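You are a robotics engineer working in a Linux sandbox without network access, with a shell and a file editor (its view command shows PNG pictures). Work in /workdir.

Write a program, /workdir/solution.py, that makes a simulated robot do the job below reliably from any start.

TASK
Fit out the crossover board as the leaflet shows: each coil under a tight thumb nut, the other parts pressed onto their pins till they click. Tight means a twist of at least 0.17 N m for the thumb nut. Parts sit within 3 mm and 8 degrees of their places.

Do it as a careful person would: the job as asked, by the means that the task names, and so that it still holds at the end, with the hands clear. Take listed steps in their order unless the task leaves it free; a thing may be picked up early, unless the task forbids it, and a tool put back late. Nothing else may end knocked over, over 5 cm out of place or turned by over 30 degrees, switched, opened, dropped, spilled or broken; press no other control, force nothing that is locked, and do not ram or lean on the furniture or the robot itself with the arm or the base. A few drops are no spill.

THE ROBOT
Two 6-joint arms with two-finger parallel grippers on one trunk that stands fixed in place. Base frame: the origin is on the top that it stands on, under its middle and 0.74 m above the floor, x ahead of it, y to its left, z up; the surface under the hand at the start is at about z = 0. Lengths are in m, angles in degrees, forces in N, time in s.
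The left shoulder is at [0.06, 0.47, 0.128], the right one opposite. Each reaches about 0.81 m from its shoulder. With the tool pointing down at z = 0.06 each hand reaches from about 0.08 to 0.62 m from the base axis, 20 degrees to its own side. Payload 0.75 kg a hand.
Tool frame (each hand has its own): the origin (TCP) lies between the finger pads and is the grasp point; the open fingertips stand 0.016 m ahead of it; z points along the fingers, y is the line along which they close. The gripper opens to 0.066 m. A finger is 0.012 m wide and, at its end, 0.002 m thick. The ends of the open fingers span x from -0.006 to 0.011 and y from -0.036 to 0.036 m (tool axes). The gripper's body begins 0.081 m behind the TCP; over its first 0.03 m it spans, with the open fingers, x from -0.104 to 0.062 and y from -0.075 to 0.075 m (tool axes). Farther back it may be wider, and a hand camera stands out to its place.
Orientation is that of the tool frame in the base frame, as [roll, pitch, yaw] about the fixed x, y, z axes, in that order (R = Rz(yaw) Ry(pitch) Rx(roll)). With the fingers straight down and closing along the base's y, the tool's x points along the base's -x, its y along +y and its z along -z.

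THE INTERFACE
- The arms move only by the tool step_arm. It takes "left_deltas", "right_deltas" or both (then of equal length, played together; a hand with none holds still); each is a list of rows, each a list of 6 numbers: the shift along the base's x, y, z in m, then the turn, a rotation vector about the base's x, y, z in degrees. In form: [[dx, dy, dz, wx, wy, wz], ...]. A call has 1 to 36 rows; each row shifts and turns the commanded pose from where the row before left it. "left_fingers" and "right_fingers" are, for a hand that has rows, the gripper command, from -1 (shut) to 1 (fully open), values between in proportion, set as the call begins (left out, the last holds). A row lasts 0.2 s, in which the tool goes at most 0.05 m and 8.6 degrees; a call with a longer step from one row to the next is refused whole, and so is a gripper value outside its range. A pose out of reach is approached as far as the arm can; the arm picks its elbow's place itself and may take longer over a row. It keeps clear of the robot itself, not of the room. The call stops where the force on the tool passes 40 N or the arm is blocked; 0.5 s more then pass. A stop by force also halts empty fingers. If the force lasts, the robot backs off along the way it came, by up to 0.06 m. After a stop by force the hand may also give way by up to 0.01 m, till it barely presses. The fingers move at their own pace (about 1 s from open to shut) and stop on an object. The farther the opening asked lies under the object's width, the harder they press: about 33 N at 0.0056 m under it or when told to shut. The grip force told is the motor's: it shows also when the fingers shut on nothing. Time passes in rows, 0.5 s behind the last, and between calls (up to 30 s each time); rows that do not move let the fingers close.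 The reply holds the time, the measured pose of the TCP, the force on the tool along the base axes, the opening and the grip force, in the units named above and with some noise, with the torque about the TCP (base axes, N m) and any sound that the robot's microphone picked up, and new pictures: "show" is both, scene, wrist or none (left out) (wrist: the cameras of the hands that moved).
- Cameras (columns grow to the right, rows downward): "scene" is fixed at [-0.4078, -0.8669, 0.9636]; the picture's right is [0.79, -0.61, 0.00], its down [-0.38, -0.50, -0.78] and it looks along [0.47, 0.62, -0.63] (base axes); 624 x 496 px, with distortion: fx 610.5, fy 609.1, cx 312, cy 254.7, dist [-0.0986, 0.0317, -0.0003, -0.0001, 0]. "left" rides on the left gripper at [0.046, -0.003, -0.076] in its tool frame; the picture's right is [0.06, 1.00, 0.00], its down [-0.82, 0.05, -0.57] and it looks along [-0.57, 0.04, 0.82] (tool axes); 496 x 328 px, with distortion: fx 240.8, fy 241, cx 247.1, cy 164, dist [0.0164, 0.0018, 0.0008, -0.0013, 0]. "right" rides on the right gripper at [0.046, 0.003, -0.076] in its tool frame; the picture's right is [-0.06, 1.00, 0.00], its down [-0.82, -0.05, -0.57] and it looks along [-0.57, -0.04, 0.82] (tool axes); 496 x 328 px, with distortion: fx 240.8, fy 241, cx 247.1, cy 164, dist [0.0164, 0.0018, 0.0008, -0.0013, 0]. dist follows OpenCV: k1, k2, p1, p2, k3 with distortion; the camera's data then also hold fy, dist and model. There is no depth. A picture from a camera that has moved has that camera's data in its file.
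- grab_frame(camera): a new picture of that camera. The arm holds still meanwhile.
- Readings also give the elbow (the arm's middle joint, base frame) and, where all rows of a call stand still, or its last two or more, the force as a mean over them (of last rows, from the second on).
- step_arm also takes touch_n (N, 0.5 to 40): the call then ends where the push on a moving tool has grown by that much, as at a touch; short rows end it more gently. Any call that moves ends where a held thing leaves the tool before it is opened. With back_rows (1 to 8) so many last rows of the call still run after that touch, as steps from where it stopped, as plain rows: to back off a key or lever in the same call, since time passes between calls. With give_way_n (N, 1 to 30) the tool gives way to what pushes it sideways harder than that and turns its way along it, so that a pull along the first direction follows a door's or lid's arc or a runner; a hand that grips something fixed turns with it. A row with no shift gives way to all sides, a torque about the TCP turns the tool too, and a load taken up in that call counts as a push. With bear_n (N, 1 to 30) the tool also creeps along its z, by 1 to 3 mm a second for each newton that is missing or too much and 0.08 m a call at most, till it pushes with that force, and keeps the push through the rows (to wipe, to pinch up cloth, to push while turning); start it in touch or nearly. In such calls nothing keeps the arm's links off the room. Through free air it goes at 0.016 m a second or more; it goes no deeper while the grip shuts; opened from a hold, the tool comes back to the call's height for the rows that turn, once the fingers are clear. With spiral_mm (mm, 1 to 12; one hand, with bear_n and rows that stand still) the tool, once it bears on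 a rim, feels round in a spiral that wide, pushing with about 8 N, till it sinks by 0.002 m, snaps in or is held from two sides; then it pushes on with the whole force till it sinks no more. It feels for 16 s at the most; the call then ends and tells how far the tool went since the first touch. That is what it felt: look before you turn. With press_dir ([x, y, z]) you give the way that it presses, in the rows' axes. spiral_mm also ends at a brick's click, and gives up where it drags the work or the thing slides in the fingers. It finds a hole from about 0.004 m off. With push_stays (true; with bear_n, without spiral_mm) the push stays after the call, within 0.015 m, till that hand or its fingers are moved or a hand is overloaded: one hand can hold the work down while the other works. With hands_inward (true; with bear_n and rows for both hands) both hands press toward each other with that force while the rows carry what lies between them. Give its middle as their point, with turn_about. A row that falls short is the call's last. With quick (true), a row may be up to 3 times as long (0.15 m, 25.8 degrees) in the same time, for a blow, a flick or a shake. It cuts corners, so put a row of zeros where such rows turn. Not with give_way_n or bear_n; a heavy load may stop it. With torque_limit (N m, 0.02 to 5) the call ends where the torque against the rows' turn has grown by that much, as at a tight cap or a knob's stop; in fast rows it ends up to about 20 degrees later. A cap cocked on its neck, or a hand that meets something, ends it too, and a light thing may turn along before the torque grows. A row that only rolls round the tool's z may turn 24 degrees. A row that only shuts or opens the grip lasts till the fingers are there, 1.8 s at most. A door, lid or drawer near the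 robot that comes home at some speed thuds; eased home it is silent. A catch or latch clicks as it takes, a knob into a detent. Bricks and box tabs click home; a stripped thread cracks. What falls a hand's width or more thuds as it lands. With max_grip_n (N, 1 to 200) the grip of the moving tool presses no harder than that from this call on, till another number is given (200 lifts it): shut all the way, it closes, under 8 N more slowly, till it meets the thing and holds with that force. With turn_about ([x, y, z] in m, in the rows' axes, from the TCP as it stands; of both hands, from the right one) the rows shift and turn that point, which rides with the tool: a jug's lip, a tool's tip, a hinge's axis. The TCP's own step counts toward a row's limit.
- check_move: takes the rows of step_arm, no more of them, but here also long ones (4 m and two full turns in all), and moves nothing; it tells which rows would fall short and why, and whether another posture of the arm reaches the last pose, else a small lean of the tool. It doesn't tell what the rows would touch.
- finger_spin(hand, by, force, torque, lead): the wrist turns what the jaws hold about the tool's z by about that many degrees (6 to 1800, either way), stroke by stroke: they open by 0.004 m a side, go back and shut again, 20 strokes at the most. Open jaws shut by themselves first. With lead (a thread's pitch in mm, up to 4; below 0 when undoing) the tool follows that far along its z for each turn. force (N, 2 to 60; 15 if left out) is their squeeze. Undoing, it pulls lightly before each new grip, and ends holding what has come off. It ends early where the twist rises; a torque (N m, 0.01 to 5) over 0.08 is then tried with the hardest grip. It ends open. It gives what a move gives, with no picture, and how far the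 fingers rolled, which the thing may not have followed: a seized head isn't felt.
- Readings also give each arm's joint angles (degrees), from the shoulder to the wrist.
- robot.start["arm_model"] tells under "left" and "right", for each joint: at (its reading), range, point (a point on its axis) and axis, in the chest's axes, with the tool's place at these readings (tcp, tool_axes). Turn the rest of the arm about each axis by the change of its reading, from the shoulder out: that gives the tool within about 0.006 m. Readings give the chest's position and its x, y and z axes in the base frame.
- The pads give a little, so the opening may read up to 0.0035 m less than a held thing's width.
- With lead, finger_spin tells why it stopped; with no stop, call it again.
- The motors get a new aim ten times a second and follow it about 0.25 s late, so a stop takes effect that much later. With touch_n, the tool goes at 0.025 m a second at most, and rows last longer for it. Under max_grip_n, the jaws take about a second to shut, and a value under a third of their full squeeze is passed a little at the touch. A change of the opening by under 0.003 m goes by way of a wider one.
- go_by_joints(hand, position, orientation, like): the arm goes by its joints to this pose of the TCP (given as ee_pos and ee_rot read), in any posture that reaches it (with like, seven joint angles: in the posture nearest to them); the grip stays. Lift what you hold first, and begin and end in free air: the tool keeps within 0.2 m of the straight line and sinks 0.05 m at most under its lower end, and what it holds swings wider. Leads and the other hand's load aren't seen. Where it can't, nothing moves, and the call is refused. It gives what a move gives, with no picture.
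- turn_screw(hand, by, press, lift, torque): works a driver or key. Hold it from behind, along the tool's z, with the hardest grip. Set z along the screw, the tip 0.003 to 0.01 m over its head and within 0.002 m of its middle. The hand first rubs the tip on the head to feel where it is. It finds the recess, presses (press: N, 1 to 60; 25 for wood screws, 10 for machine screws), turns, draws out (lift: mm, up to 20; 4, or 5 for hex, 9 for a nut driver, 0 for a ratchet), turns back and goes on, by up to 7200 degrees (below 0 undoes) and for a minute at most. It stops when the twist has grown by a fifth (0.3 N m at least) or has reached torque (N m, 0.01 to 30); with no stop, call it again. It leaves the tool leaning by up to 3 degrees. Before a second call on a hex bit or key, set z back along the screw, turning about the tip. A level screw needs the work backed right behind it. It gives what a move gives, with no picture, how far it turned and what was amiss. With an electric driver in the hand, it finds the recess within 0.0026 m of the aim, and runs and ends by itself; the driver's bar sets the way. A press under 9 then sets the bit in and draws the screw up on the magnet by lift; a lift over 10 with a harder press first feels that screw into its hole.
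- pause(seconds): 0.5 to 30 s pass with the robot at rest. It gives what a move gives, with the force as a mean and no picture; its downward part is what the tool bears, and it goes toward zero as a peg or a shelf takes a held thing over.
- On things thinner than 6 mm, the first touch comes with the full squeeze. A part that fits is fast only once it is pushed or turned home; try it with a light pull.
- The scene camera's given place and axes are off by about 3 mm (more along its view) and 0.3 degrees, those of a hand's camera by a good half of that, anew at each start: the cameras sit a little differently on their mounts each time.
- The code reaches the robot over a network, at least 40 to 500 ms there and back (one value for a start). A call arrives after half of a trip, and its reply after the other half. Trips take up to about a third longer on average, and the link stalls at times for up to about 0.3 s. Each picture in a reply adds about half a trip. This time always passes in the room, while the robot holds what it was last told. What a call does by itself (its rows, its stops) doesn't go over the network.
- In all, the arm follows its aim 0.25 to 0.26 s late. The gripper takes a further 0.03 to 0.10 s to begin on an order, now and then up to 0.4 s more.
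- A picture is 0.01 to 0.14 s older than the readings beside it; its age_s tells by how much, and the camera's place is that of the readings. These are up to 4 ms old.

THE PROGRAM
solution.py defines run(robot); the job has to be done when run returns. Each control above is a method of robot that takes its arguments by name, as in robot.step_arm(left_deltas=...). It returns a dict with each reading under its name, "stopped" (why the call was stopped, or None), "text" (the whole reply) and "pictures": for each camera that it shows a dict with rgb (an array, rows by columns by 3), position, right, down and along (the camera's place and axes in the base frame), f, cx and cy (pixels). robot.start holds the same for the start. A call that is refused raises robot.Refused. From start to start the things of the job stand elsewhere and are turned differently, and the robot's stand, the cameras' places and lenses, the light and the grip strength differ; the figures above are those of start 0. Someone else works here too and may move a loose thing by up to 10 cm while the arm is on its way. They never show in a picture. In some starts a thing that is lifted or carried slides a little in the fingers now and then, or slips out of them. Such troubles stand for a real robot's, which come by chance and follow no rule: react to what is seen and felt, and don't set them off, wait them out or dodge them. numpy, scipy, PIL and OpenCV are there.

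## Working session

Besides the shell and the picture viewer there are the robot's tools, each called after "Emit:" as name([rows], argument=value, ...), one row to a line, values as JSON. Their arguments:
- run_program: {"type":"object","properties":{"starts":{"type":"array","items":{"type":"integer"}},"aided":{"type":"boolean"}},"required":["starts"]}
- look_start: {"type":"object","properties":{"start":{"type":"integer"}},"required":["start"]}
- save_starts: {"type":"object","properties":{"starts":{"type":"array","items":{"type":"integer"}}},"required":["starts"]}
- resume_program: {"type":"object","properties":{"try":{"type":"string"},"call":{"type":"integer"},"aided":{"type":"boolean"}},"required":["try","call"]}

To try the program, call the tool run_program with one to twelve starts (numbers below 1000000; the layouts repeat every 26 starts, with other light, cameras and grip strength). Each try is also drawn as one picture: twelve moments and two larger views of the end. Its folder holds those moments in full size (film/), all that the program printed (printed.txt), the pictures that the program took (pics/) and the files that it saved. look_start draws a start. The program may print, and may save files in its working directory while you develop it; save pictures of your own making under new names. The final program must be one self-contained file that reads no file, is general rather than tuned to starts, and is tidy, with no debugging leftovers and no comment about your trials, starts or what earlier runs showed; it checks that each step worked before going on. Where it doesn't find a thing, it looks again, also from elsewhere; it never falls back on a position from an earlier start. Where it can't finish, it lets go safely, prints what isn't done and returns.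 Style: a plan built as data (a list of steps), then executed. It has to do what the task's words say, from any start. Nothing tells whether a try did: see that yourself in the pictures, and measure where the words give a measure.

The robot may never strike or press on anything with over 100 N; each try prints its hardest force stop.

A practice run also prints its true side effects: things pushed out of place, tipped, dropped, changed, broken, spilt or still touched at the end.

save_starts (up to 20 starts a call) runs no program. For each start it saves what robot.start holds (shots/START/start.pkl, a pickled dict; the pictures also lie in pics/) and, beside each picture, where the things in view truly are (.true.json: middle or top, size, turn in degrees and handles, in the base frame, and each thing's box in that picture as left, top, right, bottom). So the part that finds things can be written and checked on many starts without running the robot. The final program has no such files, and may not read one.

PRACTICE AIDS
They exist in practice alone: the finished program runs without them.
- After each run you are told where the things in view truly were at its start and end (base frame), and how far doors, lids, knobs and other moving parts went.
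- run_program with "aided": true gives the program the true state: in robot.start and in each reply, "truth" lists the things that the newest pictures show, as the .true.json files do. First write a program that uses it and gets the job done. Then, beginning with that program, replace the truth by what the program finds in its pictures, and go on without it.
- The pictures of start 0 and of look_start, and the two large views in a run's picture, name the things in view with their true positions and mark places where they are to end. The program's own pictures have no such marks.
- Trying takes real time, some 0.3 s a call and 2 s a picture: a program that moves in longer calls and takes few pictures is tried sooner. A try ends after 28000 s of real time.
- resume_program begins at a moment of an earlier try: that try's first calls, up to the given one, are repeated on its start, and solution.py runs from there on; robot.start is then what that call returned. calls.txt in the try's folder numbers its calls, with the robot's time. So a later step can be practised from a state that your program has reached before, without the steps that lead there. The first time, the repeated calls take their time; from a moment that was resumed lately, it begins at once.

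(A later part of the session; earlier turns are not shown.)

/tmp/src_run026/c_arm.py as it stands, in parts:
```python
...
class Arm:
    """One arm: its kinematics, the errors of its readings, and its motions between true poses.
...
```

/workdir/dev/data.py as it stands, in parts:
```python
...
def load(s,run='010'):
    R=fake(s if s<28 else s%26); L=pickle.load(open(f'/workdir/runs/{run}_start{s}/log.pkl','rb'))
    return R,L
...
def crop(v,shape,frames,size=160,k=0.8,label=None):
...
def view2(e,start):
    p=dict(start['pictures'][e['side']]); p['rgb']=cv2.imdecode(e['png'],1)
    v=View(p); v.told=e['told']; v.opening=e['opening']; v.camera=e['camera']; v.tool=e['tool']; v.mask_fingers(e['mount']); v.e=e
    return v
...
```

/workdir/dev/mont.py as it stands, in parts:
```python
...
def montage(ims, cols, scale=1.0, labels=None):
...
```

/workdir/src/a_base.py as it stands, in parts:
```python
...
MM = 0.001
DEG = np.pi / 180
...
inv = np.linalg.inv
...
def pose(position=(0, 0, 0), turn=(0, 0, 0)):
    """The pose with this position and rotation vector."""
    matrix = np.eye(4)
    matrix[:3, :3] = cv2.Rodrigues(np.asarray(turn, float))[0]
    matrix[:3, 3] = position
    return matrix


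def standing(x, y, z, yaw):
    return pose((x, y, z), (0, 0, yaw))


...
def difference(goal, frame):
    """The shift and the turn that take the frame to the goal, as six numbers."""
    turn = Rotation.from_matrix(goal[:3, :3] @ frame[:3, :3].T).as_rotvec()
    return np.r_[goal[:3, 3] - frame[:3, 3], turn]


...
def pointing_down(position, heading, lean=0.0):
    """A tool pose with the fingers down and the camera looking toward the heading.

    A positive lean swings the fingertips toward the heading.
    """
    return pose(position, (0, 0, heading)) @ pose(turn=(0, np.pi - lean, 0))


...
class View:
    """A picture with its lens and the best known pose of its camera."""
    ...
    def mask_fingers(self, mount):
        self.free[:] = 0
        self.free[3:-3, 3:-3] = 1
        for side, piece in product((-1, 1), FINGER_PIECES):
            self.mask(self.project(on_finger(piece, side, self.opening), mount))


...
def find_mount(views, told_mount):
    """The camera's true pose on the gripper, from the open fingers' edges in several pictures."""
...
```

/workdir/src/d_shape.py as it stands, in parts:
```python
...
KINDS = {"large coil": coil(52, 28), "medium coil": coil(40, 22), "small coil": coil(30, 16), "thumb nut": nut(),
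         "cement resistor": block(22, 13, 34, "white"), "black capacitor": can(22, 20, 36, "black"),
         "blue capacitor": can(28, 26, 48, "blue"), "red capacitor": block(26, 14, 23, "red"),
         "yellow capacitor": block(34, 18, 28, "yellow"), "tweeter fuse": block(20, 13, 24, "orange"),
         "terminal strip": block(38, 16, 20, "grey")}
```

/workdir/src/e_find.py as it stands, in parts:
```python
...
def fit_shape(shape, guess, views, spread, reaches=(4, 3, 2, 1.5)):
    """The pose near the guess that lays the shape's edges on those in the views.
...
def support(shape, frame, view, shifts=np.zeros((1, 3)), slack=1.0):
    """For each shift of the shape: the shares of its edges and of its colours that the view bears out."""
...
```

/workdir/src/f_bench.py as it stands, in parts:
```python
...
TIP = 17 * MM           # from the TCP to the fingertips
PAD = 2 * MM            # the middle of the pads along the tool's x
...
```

View /tmp/a.png

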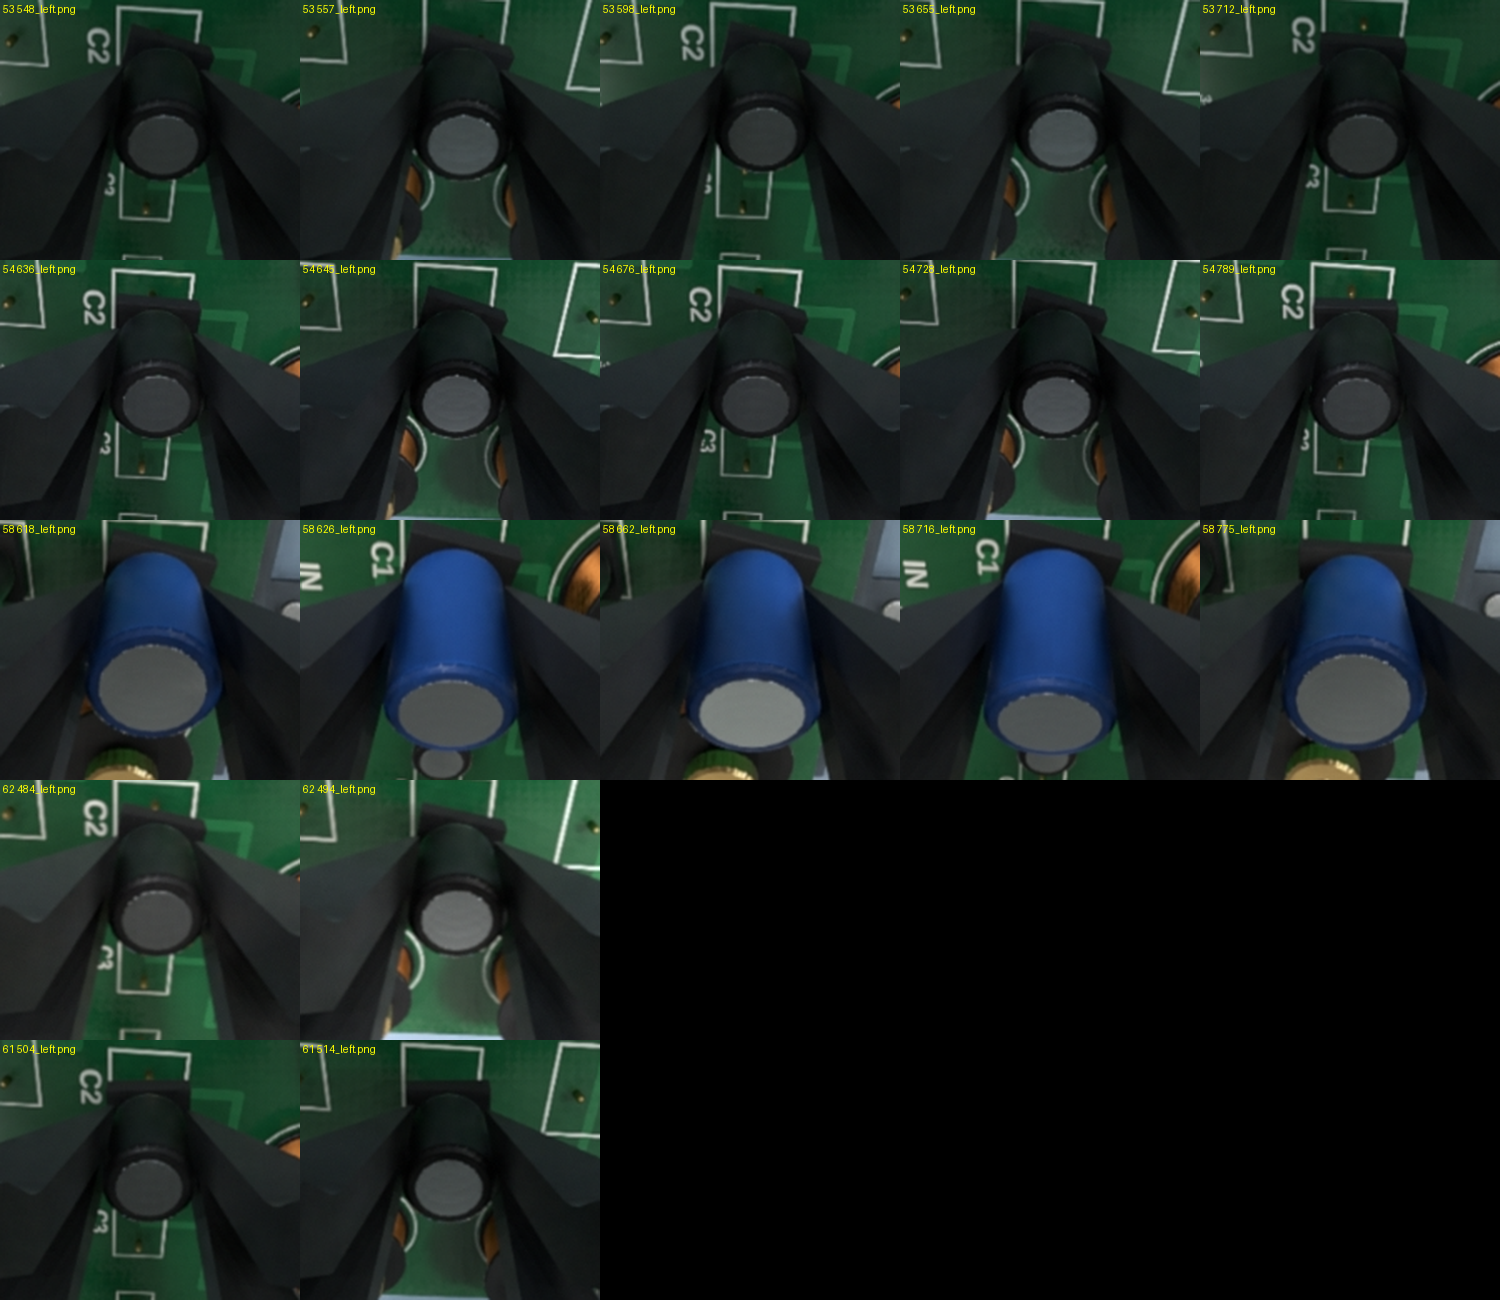

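```bash
cd /workdir/dev; cat t_hand.py; cat ed.py; ls /workdir/runs | grep -E "^02[0-9]" | tr '\n' ' '; cat mont.py | head -30
```

```text
from data import *
def view2(e,start):
    p=dict(start['pictures'][e['side']]); p['rgb']=cv2.imdecode(e['png'],1)
    v=View(p); v.told=e['told']; v.opening=e['opening']; v.camera=e['camera']; v.tool=e['tool']; v.mask_fingers(e['mount']); v.e=e
    return v
if __name__=='__main__':
  ims=[]
  for s in (1,5,6,7):
    L=pickle.load(open(f'/workdir/runs/011_start{s}/log.pkl','rb')); seen=set()
    for e in L:
        if e['tag']=='view' and e['load'] and e['load'] not in seen and 'hover' in e['by']:
            seen.add(e['load']); v=view2(e,L[-1]['start']); v.camera=e['mount']; v.free[:]=1
            sh=KINDS[e['load']].shape
            f=fit_shape(sh,e['held'],[v],np.array([3*MM,0.4*MM,3*MM,1*DEG,6*DEG,2*DEG]),(10,7,5,3,2,1.5))
            ims.append(crop(v,sh,[e['held'],f],380,0.9,f"{s} {e['load']}"))
  cv2.imwrite('/workdir/v/f.png',montage(ims[:12],4))
def sub(p, old, new, count=1):
    p='/workdir/src/'+p; s=open(p).read(); assert old in s, (p, old); open(p,'w').write(s.replace(old,new,count))
def between(p, a, b, new):
    p='/workdir/src/'+p; s=open(p).read(); i=s.index(a); j=s.index(b,i) if b else len(s); open(p,'w').write(s[:i]+new+s[j:])
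020_start10 020_start11 020_start12 020_start13 020_start14 020_start15 020_start16 020_start17 020_start18 020_start19 020_start8 020_start9 021_start1 021_start15 021_start16 021_start19 021_start20 021_start21 021_start22 021_start23 021_start27 021_start3 021_start4 021_start7 022_start10 022_start11 022_start12 022_start13 022_start14 022_start17 022_start18 022_start19 022_start24 022_start25 022_start8 022_start9 023_start10 023_start11 023_start12 023_start13 023_start14 023_start17 023_start18 023_start19 023_start24 023_start25 023_start8 023_start9 024_start19 025_start28 025_start31 025_start33 025_start40 025_start45 025_start50 026_start52 026_start53 026_start54 026_start55 026_start56 026_start57 026_start58 026_start59 026_start60 026_start61 026_start62 026_start63 import cv2, numpy as np, sys
def montage(ims, cols, scale=1.0, labels=None):
    out=[]
    h=max(i.shape[0] for i in ims); w=max(i.shape[1] for i in ims)
    for k,i in enumerate(ims):
        c=np.zeros((h,w,3),np.uint8); c[:i.shape[0],:i.shape[1]]=i
        if scale!=1: c=cv2.resize(c,None,fx=scale,fy=scale,interpolation=cv2.INTER_AREA if scale<1 else cv2.INTER_CUBIC)
        if labels is not None: cv2.putText(c,str(labels[k]),(4,16),cv2.FONT_HERSHEY_SIMPLEX,0.5,(0,255,255),1,cv2.LINE_AA)
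        out.append(c)
    while len(out)%cols: out.append(np.zeros_like(out[0]))
    return np.vstack([np.hstack(out[i:i+cols]) for i in range(0,len(out),cols)])
```

```bash
cd /workdir/dev; cat data.py | head -60; cat > t_held.py <<'EOF'
from data import *
from t_hand import view2
import glob,json
def hover_views(runs):
    for d in runs:
        try: L=pickle.load(open(d+'/log.pkl','rb'))
        except Exception: continue
        for e in L:
            if e['tag']=='view' and e['load'] and 'hover' in e['by']:
                v=view2(e,L[-1]['start']); v.camera=e['mount']; v.tag=d.split('/')[-1].replace('_start',':')+' %d'%e['call']; v.load=e['load']; v.held=e['held']; v.by=e['by']
                yield v
def pic(f):
    j=json.load(open(f[:-4]+'.json')); j['rgb']=cv2.imread(f)[...,::-1]; return View(j)
def extra():
    for s,name,ns in [(53,'black capacitor',(548,557,598,712,722)),(54,'black capacitor',(636,645,728,789,798)),(58,'blue capacitor',(618,626,662,716,775)),(62,'black capacitor',(484,494)),(61,'black capacitor',(504,514))]:
        fs=sorted(glob.glob(f'/workdir/runs/026_start{s}/pics/*left.png'))[1:5]
        vs=[pic(f) for f in fs]
        for v in vs: v.opening=0.0659
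        told=MOUNT
        mount=find_mount(vs,told)
        for n in ns:
            v=pic(f'/workdir/runs/026_start{s}/pics/{n}_left.png'); k=KINDS[name]; v.opening=k.size[0]-0.0012; v.mask_fingers(mount); v.camera=mount
            v.held=inv(pointing_down((0,0,k.grips[0]),0)@pose((-PAD,0,-TIP))); v.tag=f'026:{s} {n}'; v.load=name; v.by=[]
            yield v
L=pickle.load(open('/workdir/runs/025_start45/log.pkl','rb'))
class R: start=L[-1]['start']
MOUNT=Arm(R,'left').told_mount
EOF
OMP_NUM_THREADS=1 python3 -c "
from t_held import *
print(MOUNT)
print(len(list(extra())))"
```

```text
import pickle,sys,glob,os,time
sys.path.insert(0,'/workdir/dev')
for _f in sorted(glob.glob('/workdir/src/[a-z]_*.py')): exec(compile(open(_f).read(),_f,'exec'))
from mont import montage
np.set_printoptions(suppress=True,linewidth=170,precision=2)
STARTS=[0,1,3,4,5,6,7,10,11,19,24,25]
def fake(s):
    class R: start=pickle.load(open(f'/workdir/shots/{s}/start.pkl','rb'))
    return R
def view_of(e,R):
    p=dict(R.start['pictures'][e['side']]); p['rgb']=e['rgb']
    v=View(p); v.told=e['told']; v.opening=e['opening']; v.camera=e['camera']; v.tool=e['tool']; v.mask_fingers(e['mount']); v.e=e
    return v
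def load(s,run='010'):
    R=fake(s if s<28 else s%26); L=pickle.load(open(f'/workdir/runs/{run}_start{s}/log.pkl','rb'))
    return R,L
def true_frame(t): return standing(*t['centre'][:2],0,t['yaw']*DEG)
def inview(v,t):
    c=np.array(t['centre'])
    ring=c+np.array([[i*t['size'][0]/1.6,j*t['size'][0]/1.6,k*t['size'][2]/2] for i in(-1,1) for j in (-1,1) for k in (-1,1)])
    return v.sees(v.project(ring)).all()
def crop(v,shape,frames,size=160,k=0.8,label=None):
    c=transform(frames[0],shape.middle); depth=(c-v.camera[:3,3])@v.camera[:3,2]; half=v.lens[0,0]/depth*np.ptp(shape.points,axis=0).max()*k
    p=v.project(c); z=size/2/half
    M=np.array([[z,0,size/2-z*p[0]],[0,z,size/2-z*p[1]]])
    im=cv2.warpAffine(v.rgb,M,(size,size),flags=cv2.INTER_CUBIC); im=np.ascontiguousarray((np.clip(im/255,0,1)**0.7*255).astype(np.uint8)[...,::-1])
    for f,col in zip(frames,((0,255,0),(0,0,255),(255,0,255))):
        pts,_,rim=shape.outline(f,v)
        for q in v.project(transform(f,pts))@M[:,:2].T+M[:,2]: cv2.circle(im,tuple(np.round(q).astype(int).tolist()),0,col,-1)
    if label: cv2.putText(im,label,(2,12),0,0.4,(0,255,255),1,cv2.LINE_AA)
    return im
def view2(e,start):
    p=dict(start['pictures'][e['side']]); p['rgb']=cv2.imdecode(e['png'],1)
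    v=View(p); v.told=e['told']; v.opening=e['opening']; v.camera=e['camera']; v.tool=e['tool']; v.mask_fingers(e['mount']); v.e=e
    return v
def views(run,s):
    L=pickle.load(open(f'/workdir/runs/{run}_start{s}/log.pkl','rb'))
    return [e for e in L if e['tag']=='view'],L[-1]
def bgr(v): return np.ascontiguousarray(v.rgb[...,::-1].astype(np.uint8))
def draw(v,shape,f,im=None,col=(0,255,0)):
    im=bgr(v) if im is None else im
    pts,_,rim=shape.outline(f,v)
    for q in v.project(transform(f,pts)): cv2.circle(im,tuple(np.round(q).astype(int).tolist()),0,col,-1)
    return im
[[ 0.06 -0.82 -0.57  0.05]
 [ 1.    0.05  0.03 -0.  ]
 [-0.   -0.57  0.82 -0.08]
 [ 0.    0.    0.    1.  ]]
19
```

```bash
cd /workdir/dev; cat > t_held2.py <<'EOF'
from t_held import *
def find_held(shape,held,view):
    spread=np.r_[np.array([2,0.5,2])*MM,np.array([0.5,5,10])*DEG]
    fits=[fit_shape(shape,held@standing(0,0,0,yaw*DEG),[view],spread,(8,6,4,3,2,1.5)) for yaw in (0,-15,15)]
    sc=[support(shape,f,view)[0][0] for f in fits]
    return fits[int(np.argmax(sc))],sc,fits
if __name__=='__main__':
    ims=[]
    vs=list(extra())+[v for v in hover_views(sorted(glob.glob('/workdir/runs/02[35]_*'))) if v.load in('black capacitor','blue capacitor') and 'press_on' in v.by]
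    for v in vs:
        sh=KINDS[v.load].shape
        f,sc,fits=find_held(sh,v.held,v)
        d=difference(f,v.held)*([1000]*3+[57.3]*3)
        print(v.tag,v.load[:5],d,'prior %.2f'%support(sh,v.held,v)[0][0],np.array(sc),np.array([difference(g,v.held)[5]*57.3 for g in fits]))
        ims.append(crop(v,sh,[v.held,f],300,0.9,f"{v.tag} {d[5]:.0f}"))
    cv2.imwrite('/tmp/a.png',montage(ims[:20],5))
EOF
OMP_NUM_THREADS=1 python3 t_held2.py
```

```text
026:53 548 black [-0.03 -0.01  1.48  0.15  0.46 13.82] prior 0.78 [0.79 0.86 0.8 ] [ 2.36 13.82 -6.13]
026:53 557 black [ 0.12  0.02  1.33  0.11  0.58 13.45] prior 0.78 [0.83 0.84 0.73] [11.32 13.45 -9.42]
026:53 598 black [ 0.26  0.02  4.23  0.06  0.62 11.05] prior 0.59 [0.8  0.84 0.76] [  3.45  11.05 -19.61]
026:53 712 black [-0.34  0.23  2.3  -0.28  0.58 -1.2 ] prior 0.85 [0.87 0.86 0.87] [ 0.06  1.1  -1.2 ]
026:53 722 black [-0.31 -0.06  2.22  0.2   0.72  3.09] prior 0.85 [0.86 0.86 0.85] [2.64 3.09 1.74]
026:54 636 black [ 0.57  0.11  0.96 -0.04  0.64  0.67] prior 0.83 [0.88 0.87 0.88] [1.2  1.7  0.67]
026:54 645 black [1.1  0.07 0.38 0.11 0.7  6.42] prior 0.77 [0.8  0.82 0.76] [  3.81   6.42 -13.04]
026:54 728 black [ 0.94 -0.01  0.45  0.32  1.13 14.06] prior 0.77 [0.8  0.88 0.78] [  1.63  14.06 -14.99]
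026:54 789 black [ 0.04  0.15  0.57 -0.06  0.36 -2.22] prior 0.87 [0.87 0.87 0.88] [-1.54 -1.34 -2.22]
026:54 798 black [ 0.36  0.1   0.33 -0.    0.75 -2.4 ] prior 0.88 [0.88 0.88 0.88] [-2.4  -1.88 -2.92]
026:58 618 blue  [-1.32 -0.05  4.58  0.08  0.14 11.04] prior 0.68 [0.87 0.87 0.74] [ 10.59  11.04 -10.07]
026:58 626 blue  [ 2.46 -0.03  2.63  1.1  10.99 11.49] prior 0.65 [0.85 0.88 0.8 ] [  8.69  11.49 -12.92]
026:58 662 blue  [ 2.17 -0.1   2.35  1.36 10.27 10.95] prior 0.65 [0.88 0.89 0.78] [  7.52  10.95 -14.08]
026:58 716 blue  [ 2.72  0.37  0.38 -0.05  9.33  9.43] prior 0.47 [0.8  0.74 0.65] [  9.43  11.52 -11.03]
026:58 775 blue  [-0.54  0.01  0.17  0.1   0.13 -0.05] prior 0.86 [0.87 0.87 0.88] [ 0.31  0.5  -0.05]
026:62 484 black [-0.68  0.04  0.41  0.14  0.39  6.95] prior 0.82 [0.89 0.89 0.78] [  6.95   8.24 -12.46]
026:62 494 black [-0.4  -0.   -0.12  0.11  0.34  5.68] prior 0.83 [0.88 0.87 0.82] [ 5.68  8.88 -8.77]
026:61 504 black [-0.57  0.04 -0.57  0.07  0.17 -4.54] prior 0.82 [0.89 0.89 0.89] [-5.68 -4.54 -5.83]
026:61 514 black [-0.65 -0.01 -0.5   0.11  0.17 -4.28] prior 0.87 [0.88 0.88 0.87] [-4.28 -3.82 -4.72]
023:10 410 black [-0.87  0.02  1.42  0.03  1.2   0.35] prior 0.88 [0.89 0.89 0.9 ] [0.58 0.99 0.35]
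023:10 426 black [-0.74 -0.05  0.48  0.05  0.09 -3.14] prior 0.86 [0.87 0.87 0.87] [-2.65 -2.3  -3.14]
023:10 442 blue  [-0.93 -0.11 -0.19  0.12  0.16  0.44] prior 0.87 [0.89 0.89 0.81] [ 0.27  0.44 -7.23]
023:11 456 black [-1.41  0.05  0.7  -0.1   0.43 -0.05] prior 0.86 [0.88 0.88 0.88] [ 0.41  1.07 -0.05]
023:11 476 blue  [-0.54 -0.41  1.34  0.31  0.36  7.21] prior 0.82 [0.82 0.85 0.84] [1.42 7.21 0.05]
023:12 412 black [-1.03 -0.06  0.82  0.02 -0.21 -0.59] prior 0.87 [0.87 0.87 0.87] [-0.59 -0.03 -0.97]
023:12 425 black [-0.43  0.11  0.84 -0.05  0.2   0.13] prior 0.87 [0.87 0.87 0.87] [0.72 1.13 0.13]
023:12 435 black [-0.17  0.01  0.75  0.22  0.98  0.8 ] prior 0.87 [0.86 0.86 0.86] [0.8  1.21 0.34]
023:12 450 blue  [-1.37  0.02  2.06 -0.22  0.75  0.83] prior 0.81 [0.88 0.88 0.88] [1.13 1.42 0.83]
023:12 463 blue  [-0.66  0.07  0.55  0.12  0.14  0.92] prior 0.83 [0.87 0.87 0.87] [1.39 1.62 0.92]
023:13 428 black [-0.27 -0.1   2.06 -0.04  0.39  0.26] prior 0.93 [0.94 0.93 0.88] [ 0.26  6.28 -5.34]
023:13 441 black [-1.22  0.03  1.07 -0.15  0.38 -0.33] prior 0.84 [0.89 0.89 0.89] [ 0.11  0.53 -0.33]
023:13 456 blue  [-0.2  -0.11  0.68 -0.02  0.25  0.51] prior 0.87 [0.87 0.87 0.83] [ 0.51  0.77 -7.85]
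023:13 469 blue  [-1.09 -0.    0.57  0.07  0.04  0.03] prior 0.85 [0.87 0.87 0.87] [-0.12  0.03 -0.25]
023:13 478 blue  [-0.7  -0.03  0.57 -0.29  1.34  0.72] prior 0.84 [0.89 0.9  0.9 ] [ 0.28  0.72 -0.12]
023:14 462 black [-1.09 -0.15  0.26  0.22 -0.54  8.5 ] prior 0.82 [0.88 0.87 0.8 ] [  8.5    8.7  -10.99]
023:14 476 black [-0.39  0.04  0.58 -0.05  0.38 -0.36] prior 0.89 [0.87 0.88 0.89] [ 1.96  2.56 -0.36]
023:14 484 black [-0.19 -0.05  0.42  0.22  1.    2.4 ] prior 0.88 [0.9 0.9 0.9] [2.4  2.83 1.94]
023:14 503 blue  [-0.44  0.08 -0.59 -0.22  0.25 -0.86] prior 0.86 [0.87 0.87 0.88] [-0.67 -0.46 -0.86]
023:14 512 blue  [-0.46 -0.   -0.43 -0.16  0.39 -2.25] prior 0.82 [0.88 0.88 0.89] [-1.06 -0.82 -2.25]
023:17 414 black [-1.45 -0.09  1.18  0.19 -0.42 -0.17] prior 0.86 [0.91 0.9  0.85] [-0.17  5.36 -6.58]
023:17 430 black [-0.6  -0.    0.59  0.03  0.17 -0.01] prior 0.84 [0.85 0.85 0.82] [-0.01  0.8  -5.32]
023:17 448 blue  [ 0.21 -0.17  0.52  0.21  0.24  1.43] prior 0.87 [0.86 0.74 0.79] [ 1.43 14.47 -8.81]
023:17 463 blue  [-0.97  0.    0.25  0.09  0.12  1.37] prior 0.81 [0.86 0.86 0.86] [1.14 1.37 0.73]
023:17 472 blue  [-0.65  0.07  0.22 -0.3   1.    1.15] prior 0.82 [0.88 0.87 0.88] [1.39 1.73 1.15]
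023:18 422 black [-0.23 -0.08  0.59 -0.21  0.63  1.53] prior 0.88 [0.89 0.89 0.89] [1.53 1.92 1.14]
023:18 430 black [-0.51 -0.21  0.3  -0.06 -0.13  0.73] prior 0.83 [0.85 0.84 0.84] [ 0.73  1.21 -0.01]
023:18 447 blue  [-0.05 -0.03 -1.68  0.08 -0.08  0.71] prior 0.91 [0.91 0.91 0.89] [ 0.45  0.71 -7.08]
023:18 455 blue  [ 0.09 -0.01 -1.44  0.08  0.5  -0.18] prior 0.92 [0.93 0.93 0.93] [ 0.24  0.44 -0.18]
023:24 380 black [-0.35  0.18  0.03 -0.01  0.38  0.9 ] prior 0.89 [0.87 0.87 0.87] [1.21 1.53 0.9 ]
023:24 388 black [-0.23  0.14 -0.06  0.02  0.53  1.23] prior 0.88 [0.87 0.87 0.87] [0.93 1.23 0.73]
023:24 405 blue  [-0.81 -0.06  1.45  0.22  0.5   0.23] prior 0.86 [0.88 0.87 0.76] [  0.23   0.45 -11.79]
023:24 418 blue  [-0.7   0.03  0.19  0.13  0.51  0.93] prior 0.85 [0.89 0.89 0.88] [0.78 0.93 0.26]
023:25 539 black [-0.43 -0.12  0.24  0.11  0.1  14.69] prior 0.80 [0.9  0.9  0.75] [ 14.69  14.85 -20.08]
023:25 555 black [-0.75  0.09  0.43  0.02  0.35  1.14] prior 0.84 [0.86 0.85 0.8 ] [  1.14   1.51 -12.76]
023:25 565 black [-0.3   0.04  0.41  0.28  1.29 10.32] prior 0.82 [0.88 0.87 0.87] [10.32 11.68  7.75]
023:25 600 black [ 0.47 -0.05 -0.16  0.61  4.05 11.55] prior 0.70 [0.88 0.88 0.84] [10.06 11.55 -5.83]
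023:25 653 black [ 0.55  0.08 -0.39  0.42  3.91 10.44] prior 0.72 [0.89 0.87 0.82] [10.44 11.55 -5.63]
023:25 706 black [-0.28  0.03  1.42 -0.    0.56 -0.87] prior 0.85 [0.86 0.86 0.86] [-0.39 -0.03 -0.87]
023:25 714 black [ 0.06  0.17  1.41 -0.13  1.87 -0.8 ] prior 0.87 [0.87 0.86 0.88] [-0.3   0.27 -0.8 ]
023:25 729 blue  [-0.78 -0.03  0.04  0.11  0.4   0.83] prior 0.87 [0.89 0.89 0.89] [0.83 1.12 0.51]
023:25 743 blue  [-0.14  0.12  0.02 -0.05  0.34  1.26] prior 0.85 [0.87 0.87 0.87] [2.22 2.49 1.26]
023:8 466 black [-0.84  0.04  0.28  0.14  0.01 -0.12] prior 0.86 [0.89 0.89 0.89] [ 0.04  0.28 -0.12]
023:8 483 black [-0.78 -0.04  0.1   0.13  0.03  1.03] prior 0.80 [0.84 0.84 0.84] [ 0.84  1.03 -8.06]
023:8 501 blue  [-1.14  0.02 -0.35  0.07 -0.16 -0.69] prior 0.75 [0.84 0.84 0.84] [-0.24  0.03 -0.69]
023:9 434 black [-0.93  0.03  0.73 -0.11  0.29  0.21] prior 0.87 [0.89 0.89 0.89] [ 0.21  0.52 -0.15]
023:9 447 black [-0.92 -0.1  -0.14  0.18 -0.04 -0.39] prior 0.86 [0.9  0.9  0.84] [ -0.39  -0.02 -10.04]
023:9 456 black [-0.7   0.03 -0.29  0.07  0.33 -1.1 ] prior 0.85 [0.89 0.88 0.89] [-0.76 -0.45 -1.1 ]
023:9 473 blue  [-0.9  -0.09  1.41  0.    0.81  8.48] prior 0.77 [0.88 0.88 0.79] [  8.48   8.74 -11.11]
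023:9 486 blue  [-0.97 -0.12  1.29  0.11 -0.1   9.9 ] prior 0.79 [0.88 0.88 0.8 ] [ 9.9  10.04  0.88]
023:9 496 blue  [-0.85 -0.05  1.42 -0.07  0.25 10.28] prior 0.79 [0.87 0.87 0.78] [10.02 10.28 -6.14]
023:9 528 blue  [ 1.77 -0.28 -1.65  0.25  5.09 11.13] prior 0.38 [0.82 0.83 0.69] [  6.69  11.13 -11.15]
023:9 580 blue  [ 2.12 -0.19 -0.31  0.4   6.09 10.19] prior 0.55 [0.8  0.8  0.68] [ 7.93 10.19 -8.42]
023:9 634 blue  [-0.93 -0.06  0.68  0.15  0.3   0.44] prior 0.86 [0.87 0.87 0.87] [0.23 0.44 0.02]
023:9 643 blue  [-0.67  0.06  0.37 -0.27  0.49 -0.32] prior 0.84 [0.89 0.88 0.89] [-0.11  0.22 -0.32]
025:28 483 black [-0.94  0.03 -0.7   0.04 -0.38  0.68] prior 0.84 [0.87 0.87 0.87] [0.68 0.98 0.31]
025:28 499 black [-0.65 -0.05  0.42  0.02 -0.09  1.81] prior 0.82 [0.86 0.86 0.84] [ 1.45  1.81 -2.8 ]
025:28 508 black [-0.47 -0.02 -0.04 -0.03 -0.19  0.59] prior 0.86 [0.88 0.87 0.87] [0.59 1.07 0.17]
025:28 529 blue  [-0.78 -0.14 -0.63  0.28 -0.    2.38] prior 0.82 [0.86 0.86 0.77] [ 2.38  2.55 -8.99]
025:28 543 blue  [-0.27 -0.12  0.34  0.18  0.02 -0.32] prior 0.83 [0.84 0.85 0.81] [-0.88 -0.32 -2.35]
025:28 552 blue  [-0.03 -0.08  0.31  0.03  0.23 -1.09] prior 0.82 [0.84 0.85 0.84] [-1.89 -1.09 -2.3 ]
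025:31 591 black [-1.09 -0.11 -0.55  0.06 -0.02  0.9 ] prior 0.78 [0.85 0.85 0.85] [0.54 0.9  0.13]
025:31 609 blue  [-0.59 -0.11 -0.27  0.13  0.28  2.06] prior 0.76 [0.86 0.86 0.84] [1.67 2.06 0.44]
025:33 524 black [-0.19 -0.04  0.78  0.04  0.99 -0.28] prior 0.89 [0.9 0.9 0.9] [-0.28  0.32 -0.7 ]
025:33 540 black [-0.12  0.03  1.25  0.15 -0.09  0.67] prior 0.86 [0.85 0.85 0.77] [  0.05   0.67 -19.03]
025:33 549 black [ 0.16 -0.05  1.14  0.19  0.47  2.72] prior 0.84 [0.86 0.86 0.85] [1.99 2.72 1.32]
025:33 564 blue  [-1.2  -0.    2.06 -0.07  0.87  0.61] prior 0.85 [0.89 0.89 0.89] [1.02 1.16 0.61]
025:33 577 blue  [-0.25 -0.11  0.93 -0.05  0.03  0.9 ] prior 0.85 [0.86 0.85 0.85] [ 0.9   0.82 -0.63]
025:33 585 blue  [ 0.03 -0.09  0.8  -0.06  0.34  0.46] prior 0.88 [0.87 0.87 0.87] [ 0.09  0.46 -0.56]
025:40 437 black [-0.45 -0.05  0.08  0.03 -0.14  0.4 ] prior 0.88 [0.89 0.89 0.89] [ 0.12  0.4  -0.17]
025:40 451 black [-0.45 -0.02  0.63  0.13  0.55  0.39] prior 0.88 [0.89 0.89 0.88] [-1.07  0.39 -1.86]
025:40 459 black [-0.5   0.09  0.62  0.    0.63 -0.54] prior 0.85 [0.85 0.85 0.85] [-0.11  0.34 -0.54]
025:40 481 blue  [ 0.39 -0.03 -0.32  0.27  0.31  0.51] prior 0.85 [0.85 0.86 0.85] [ 0.17  0.51 -0.77]
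025:40 492 blue  [ 0.49  0.05 -0.04  0.19  0.73  1.28] prior 0.88 [0.88 0.88 0.88] [0.72 1.28 0.42]
025:45 510 black [-1.    0.1   1.04 -0.07 -0.04 -2.2 ] prior 0.87 [0.86 0.86 0.87] [-1.78 -1.32 -2.2 ]
025:45 527 black [ 0.02  0.01  0.26 -0.11  0.47 -2.04] prior 0.84 [0.87 0.86 0.87] [-0.69 -0.12 -2.04]
025:45 536 black [ 0.29  0.01  0.02  0.01  1.25 -1.43] prior 0.86 [0.86 0.86 0.87] [-0.89 -0.5  -1.43]
025:45 554 blue  [-0.92 -0.1   1.4   0.06  0.72  0.5 ] prior 0.87 [0.89 0.89 0.79] [  0.5    0.75 -12.68]
025:45 570 blue  [-0.65 -0.05  0.65 -0.01  0.21  1.33] prior 0.87 [0.86 0.86 0.86] [1.33 1.65 1.  ]
025:45 581 blue  [ 1.14 -0.28 -0.18  0.13  6.76  3.72] prior 0.57 [0.89 0.89 0.79] [ 2.41  3.72 -7.56]
025:50 452 black [-1.09 -0.01 -0.    0.07 -0.16  2.06] prior 0.88 [0.89 0.88 0.89] [2.06 2.59 1.68]
025:50 469 black [-1.19  0.01  0.39  0.14  0.21  2.74] prior 0.78 [0.88 0.88 0.81] [  2.74   3.87 -12.53]
025:50 486 blue  [-0.79  0.03  1.3   0.19  0.55  1.19] prior 0.87 [0.88 0.88 0.75] [  1.19   1.35 -13.07]
025:50 499 blue  [-0.91  0.14  0.32 -0.09  0.24 -0.58] prior 0.85 [0.87 0.86 0.87] [ 0.02  0.19 -0.58]
```

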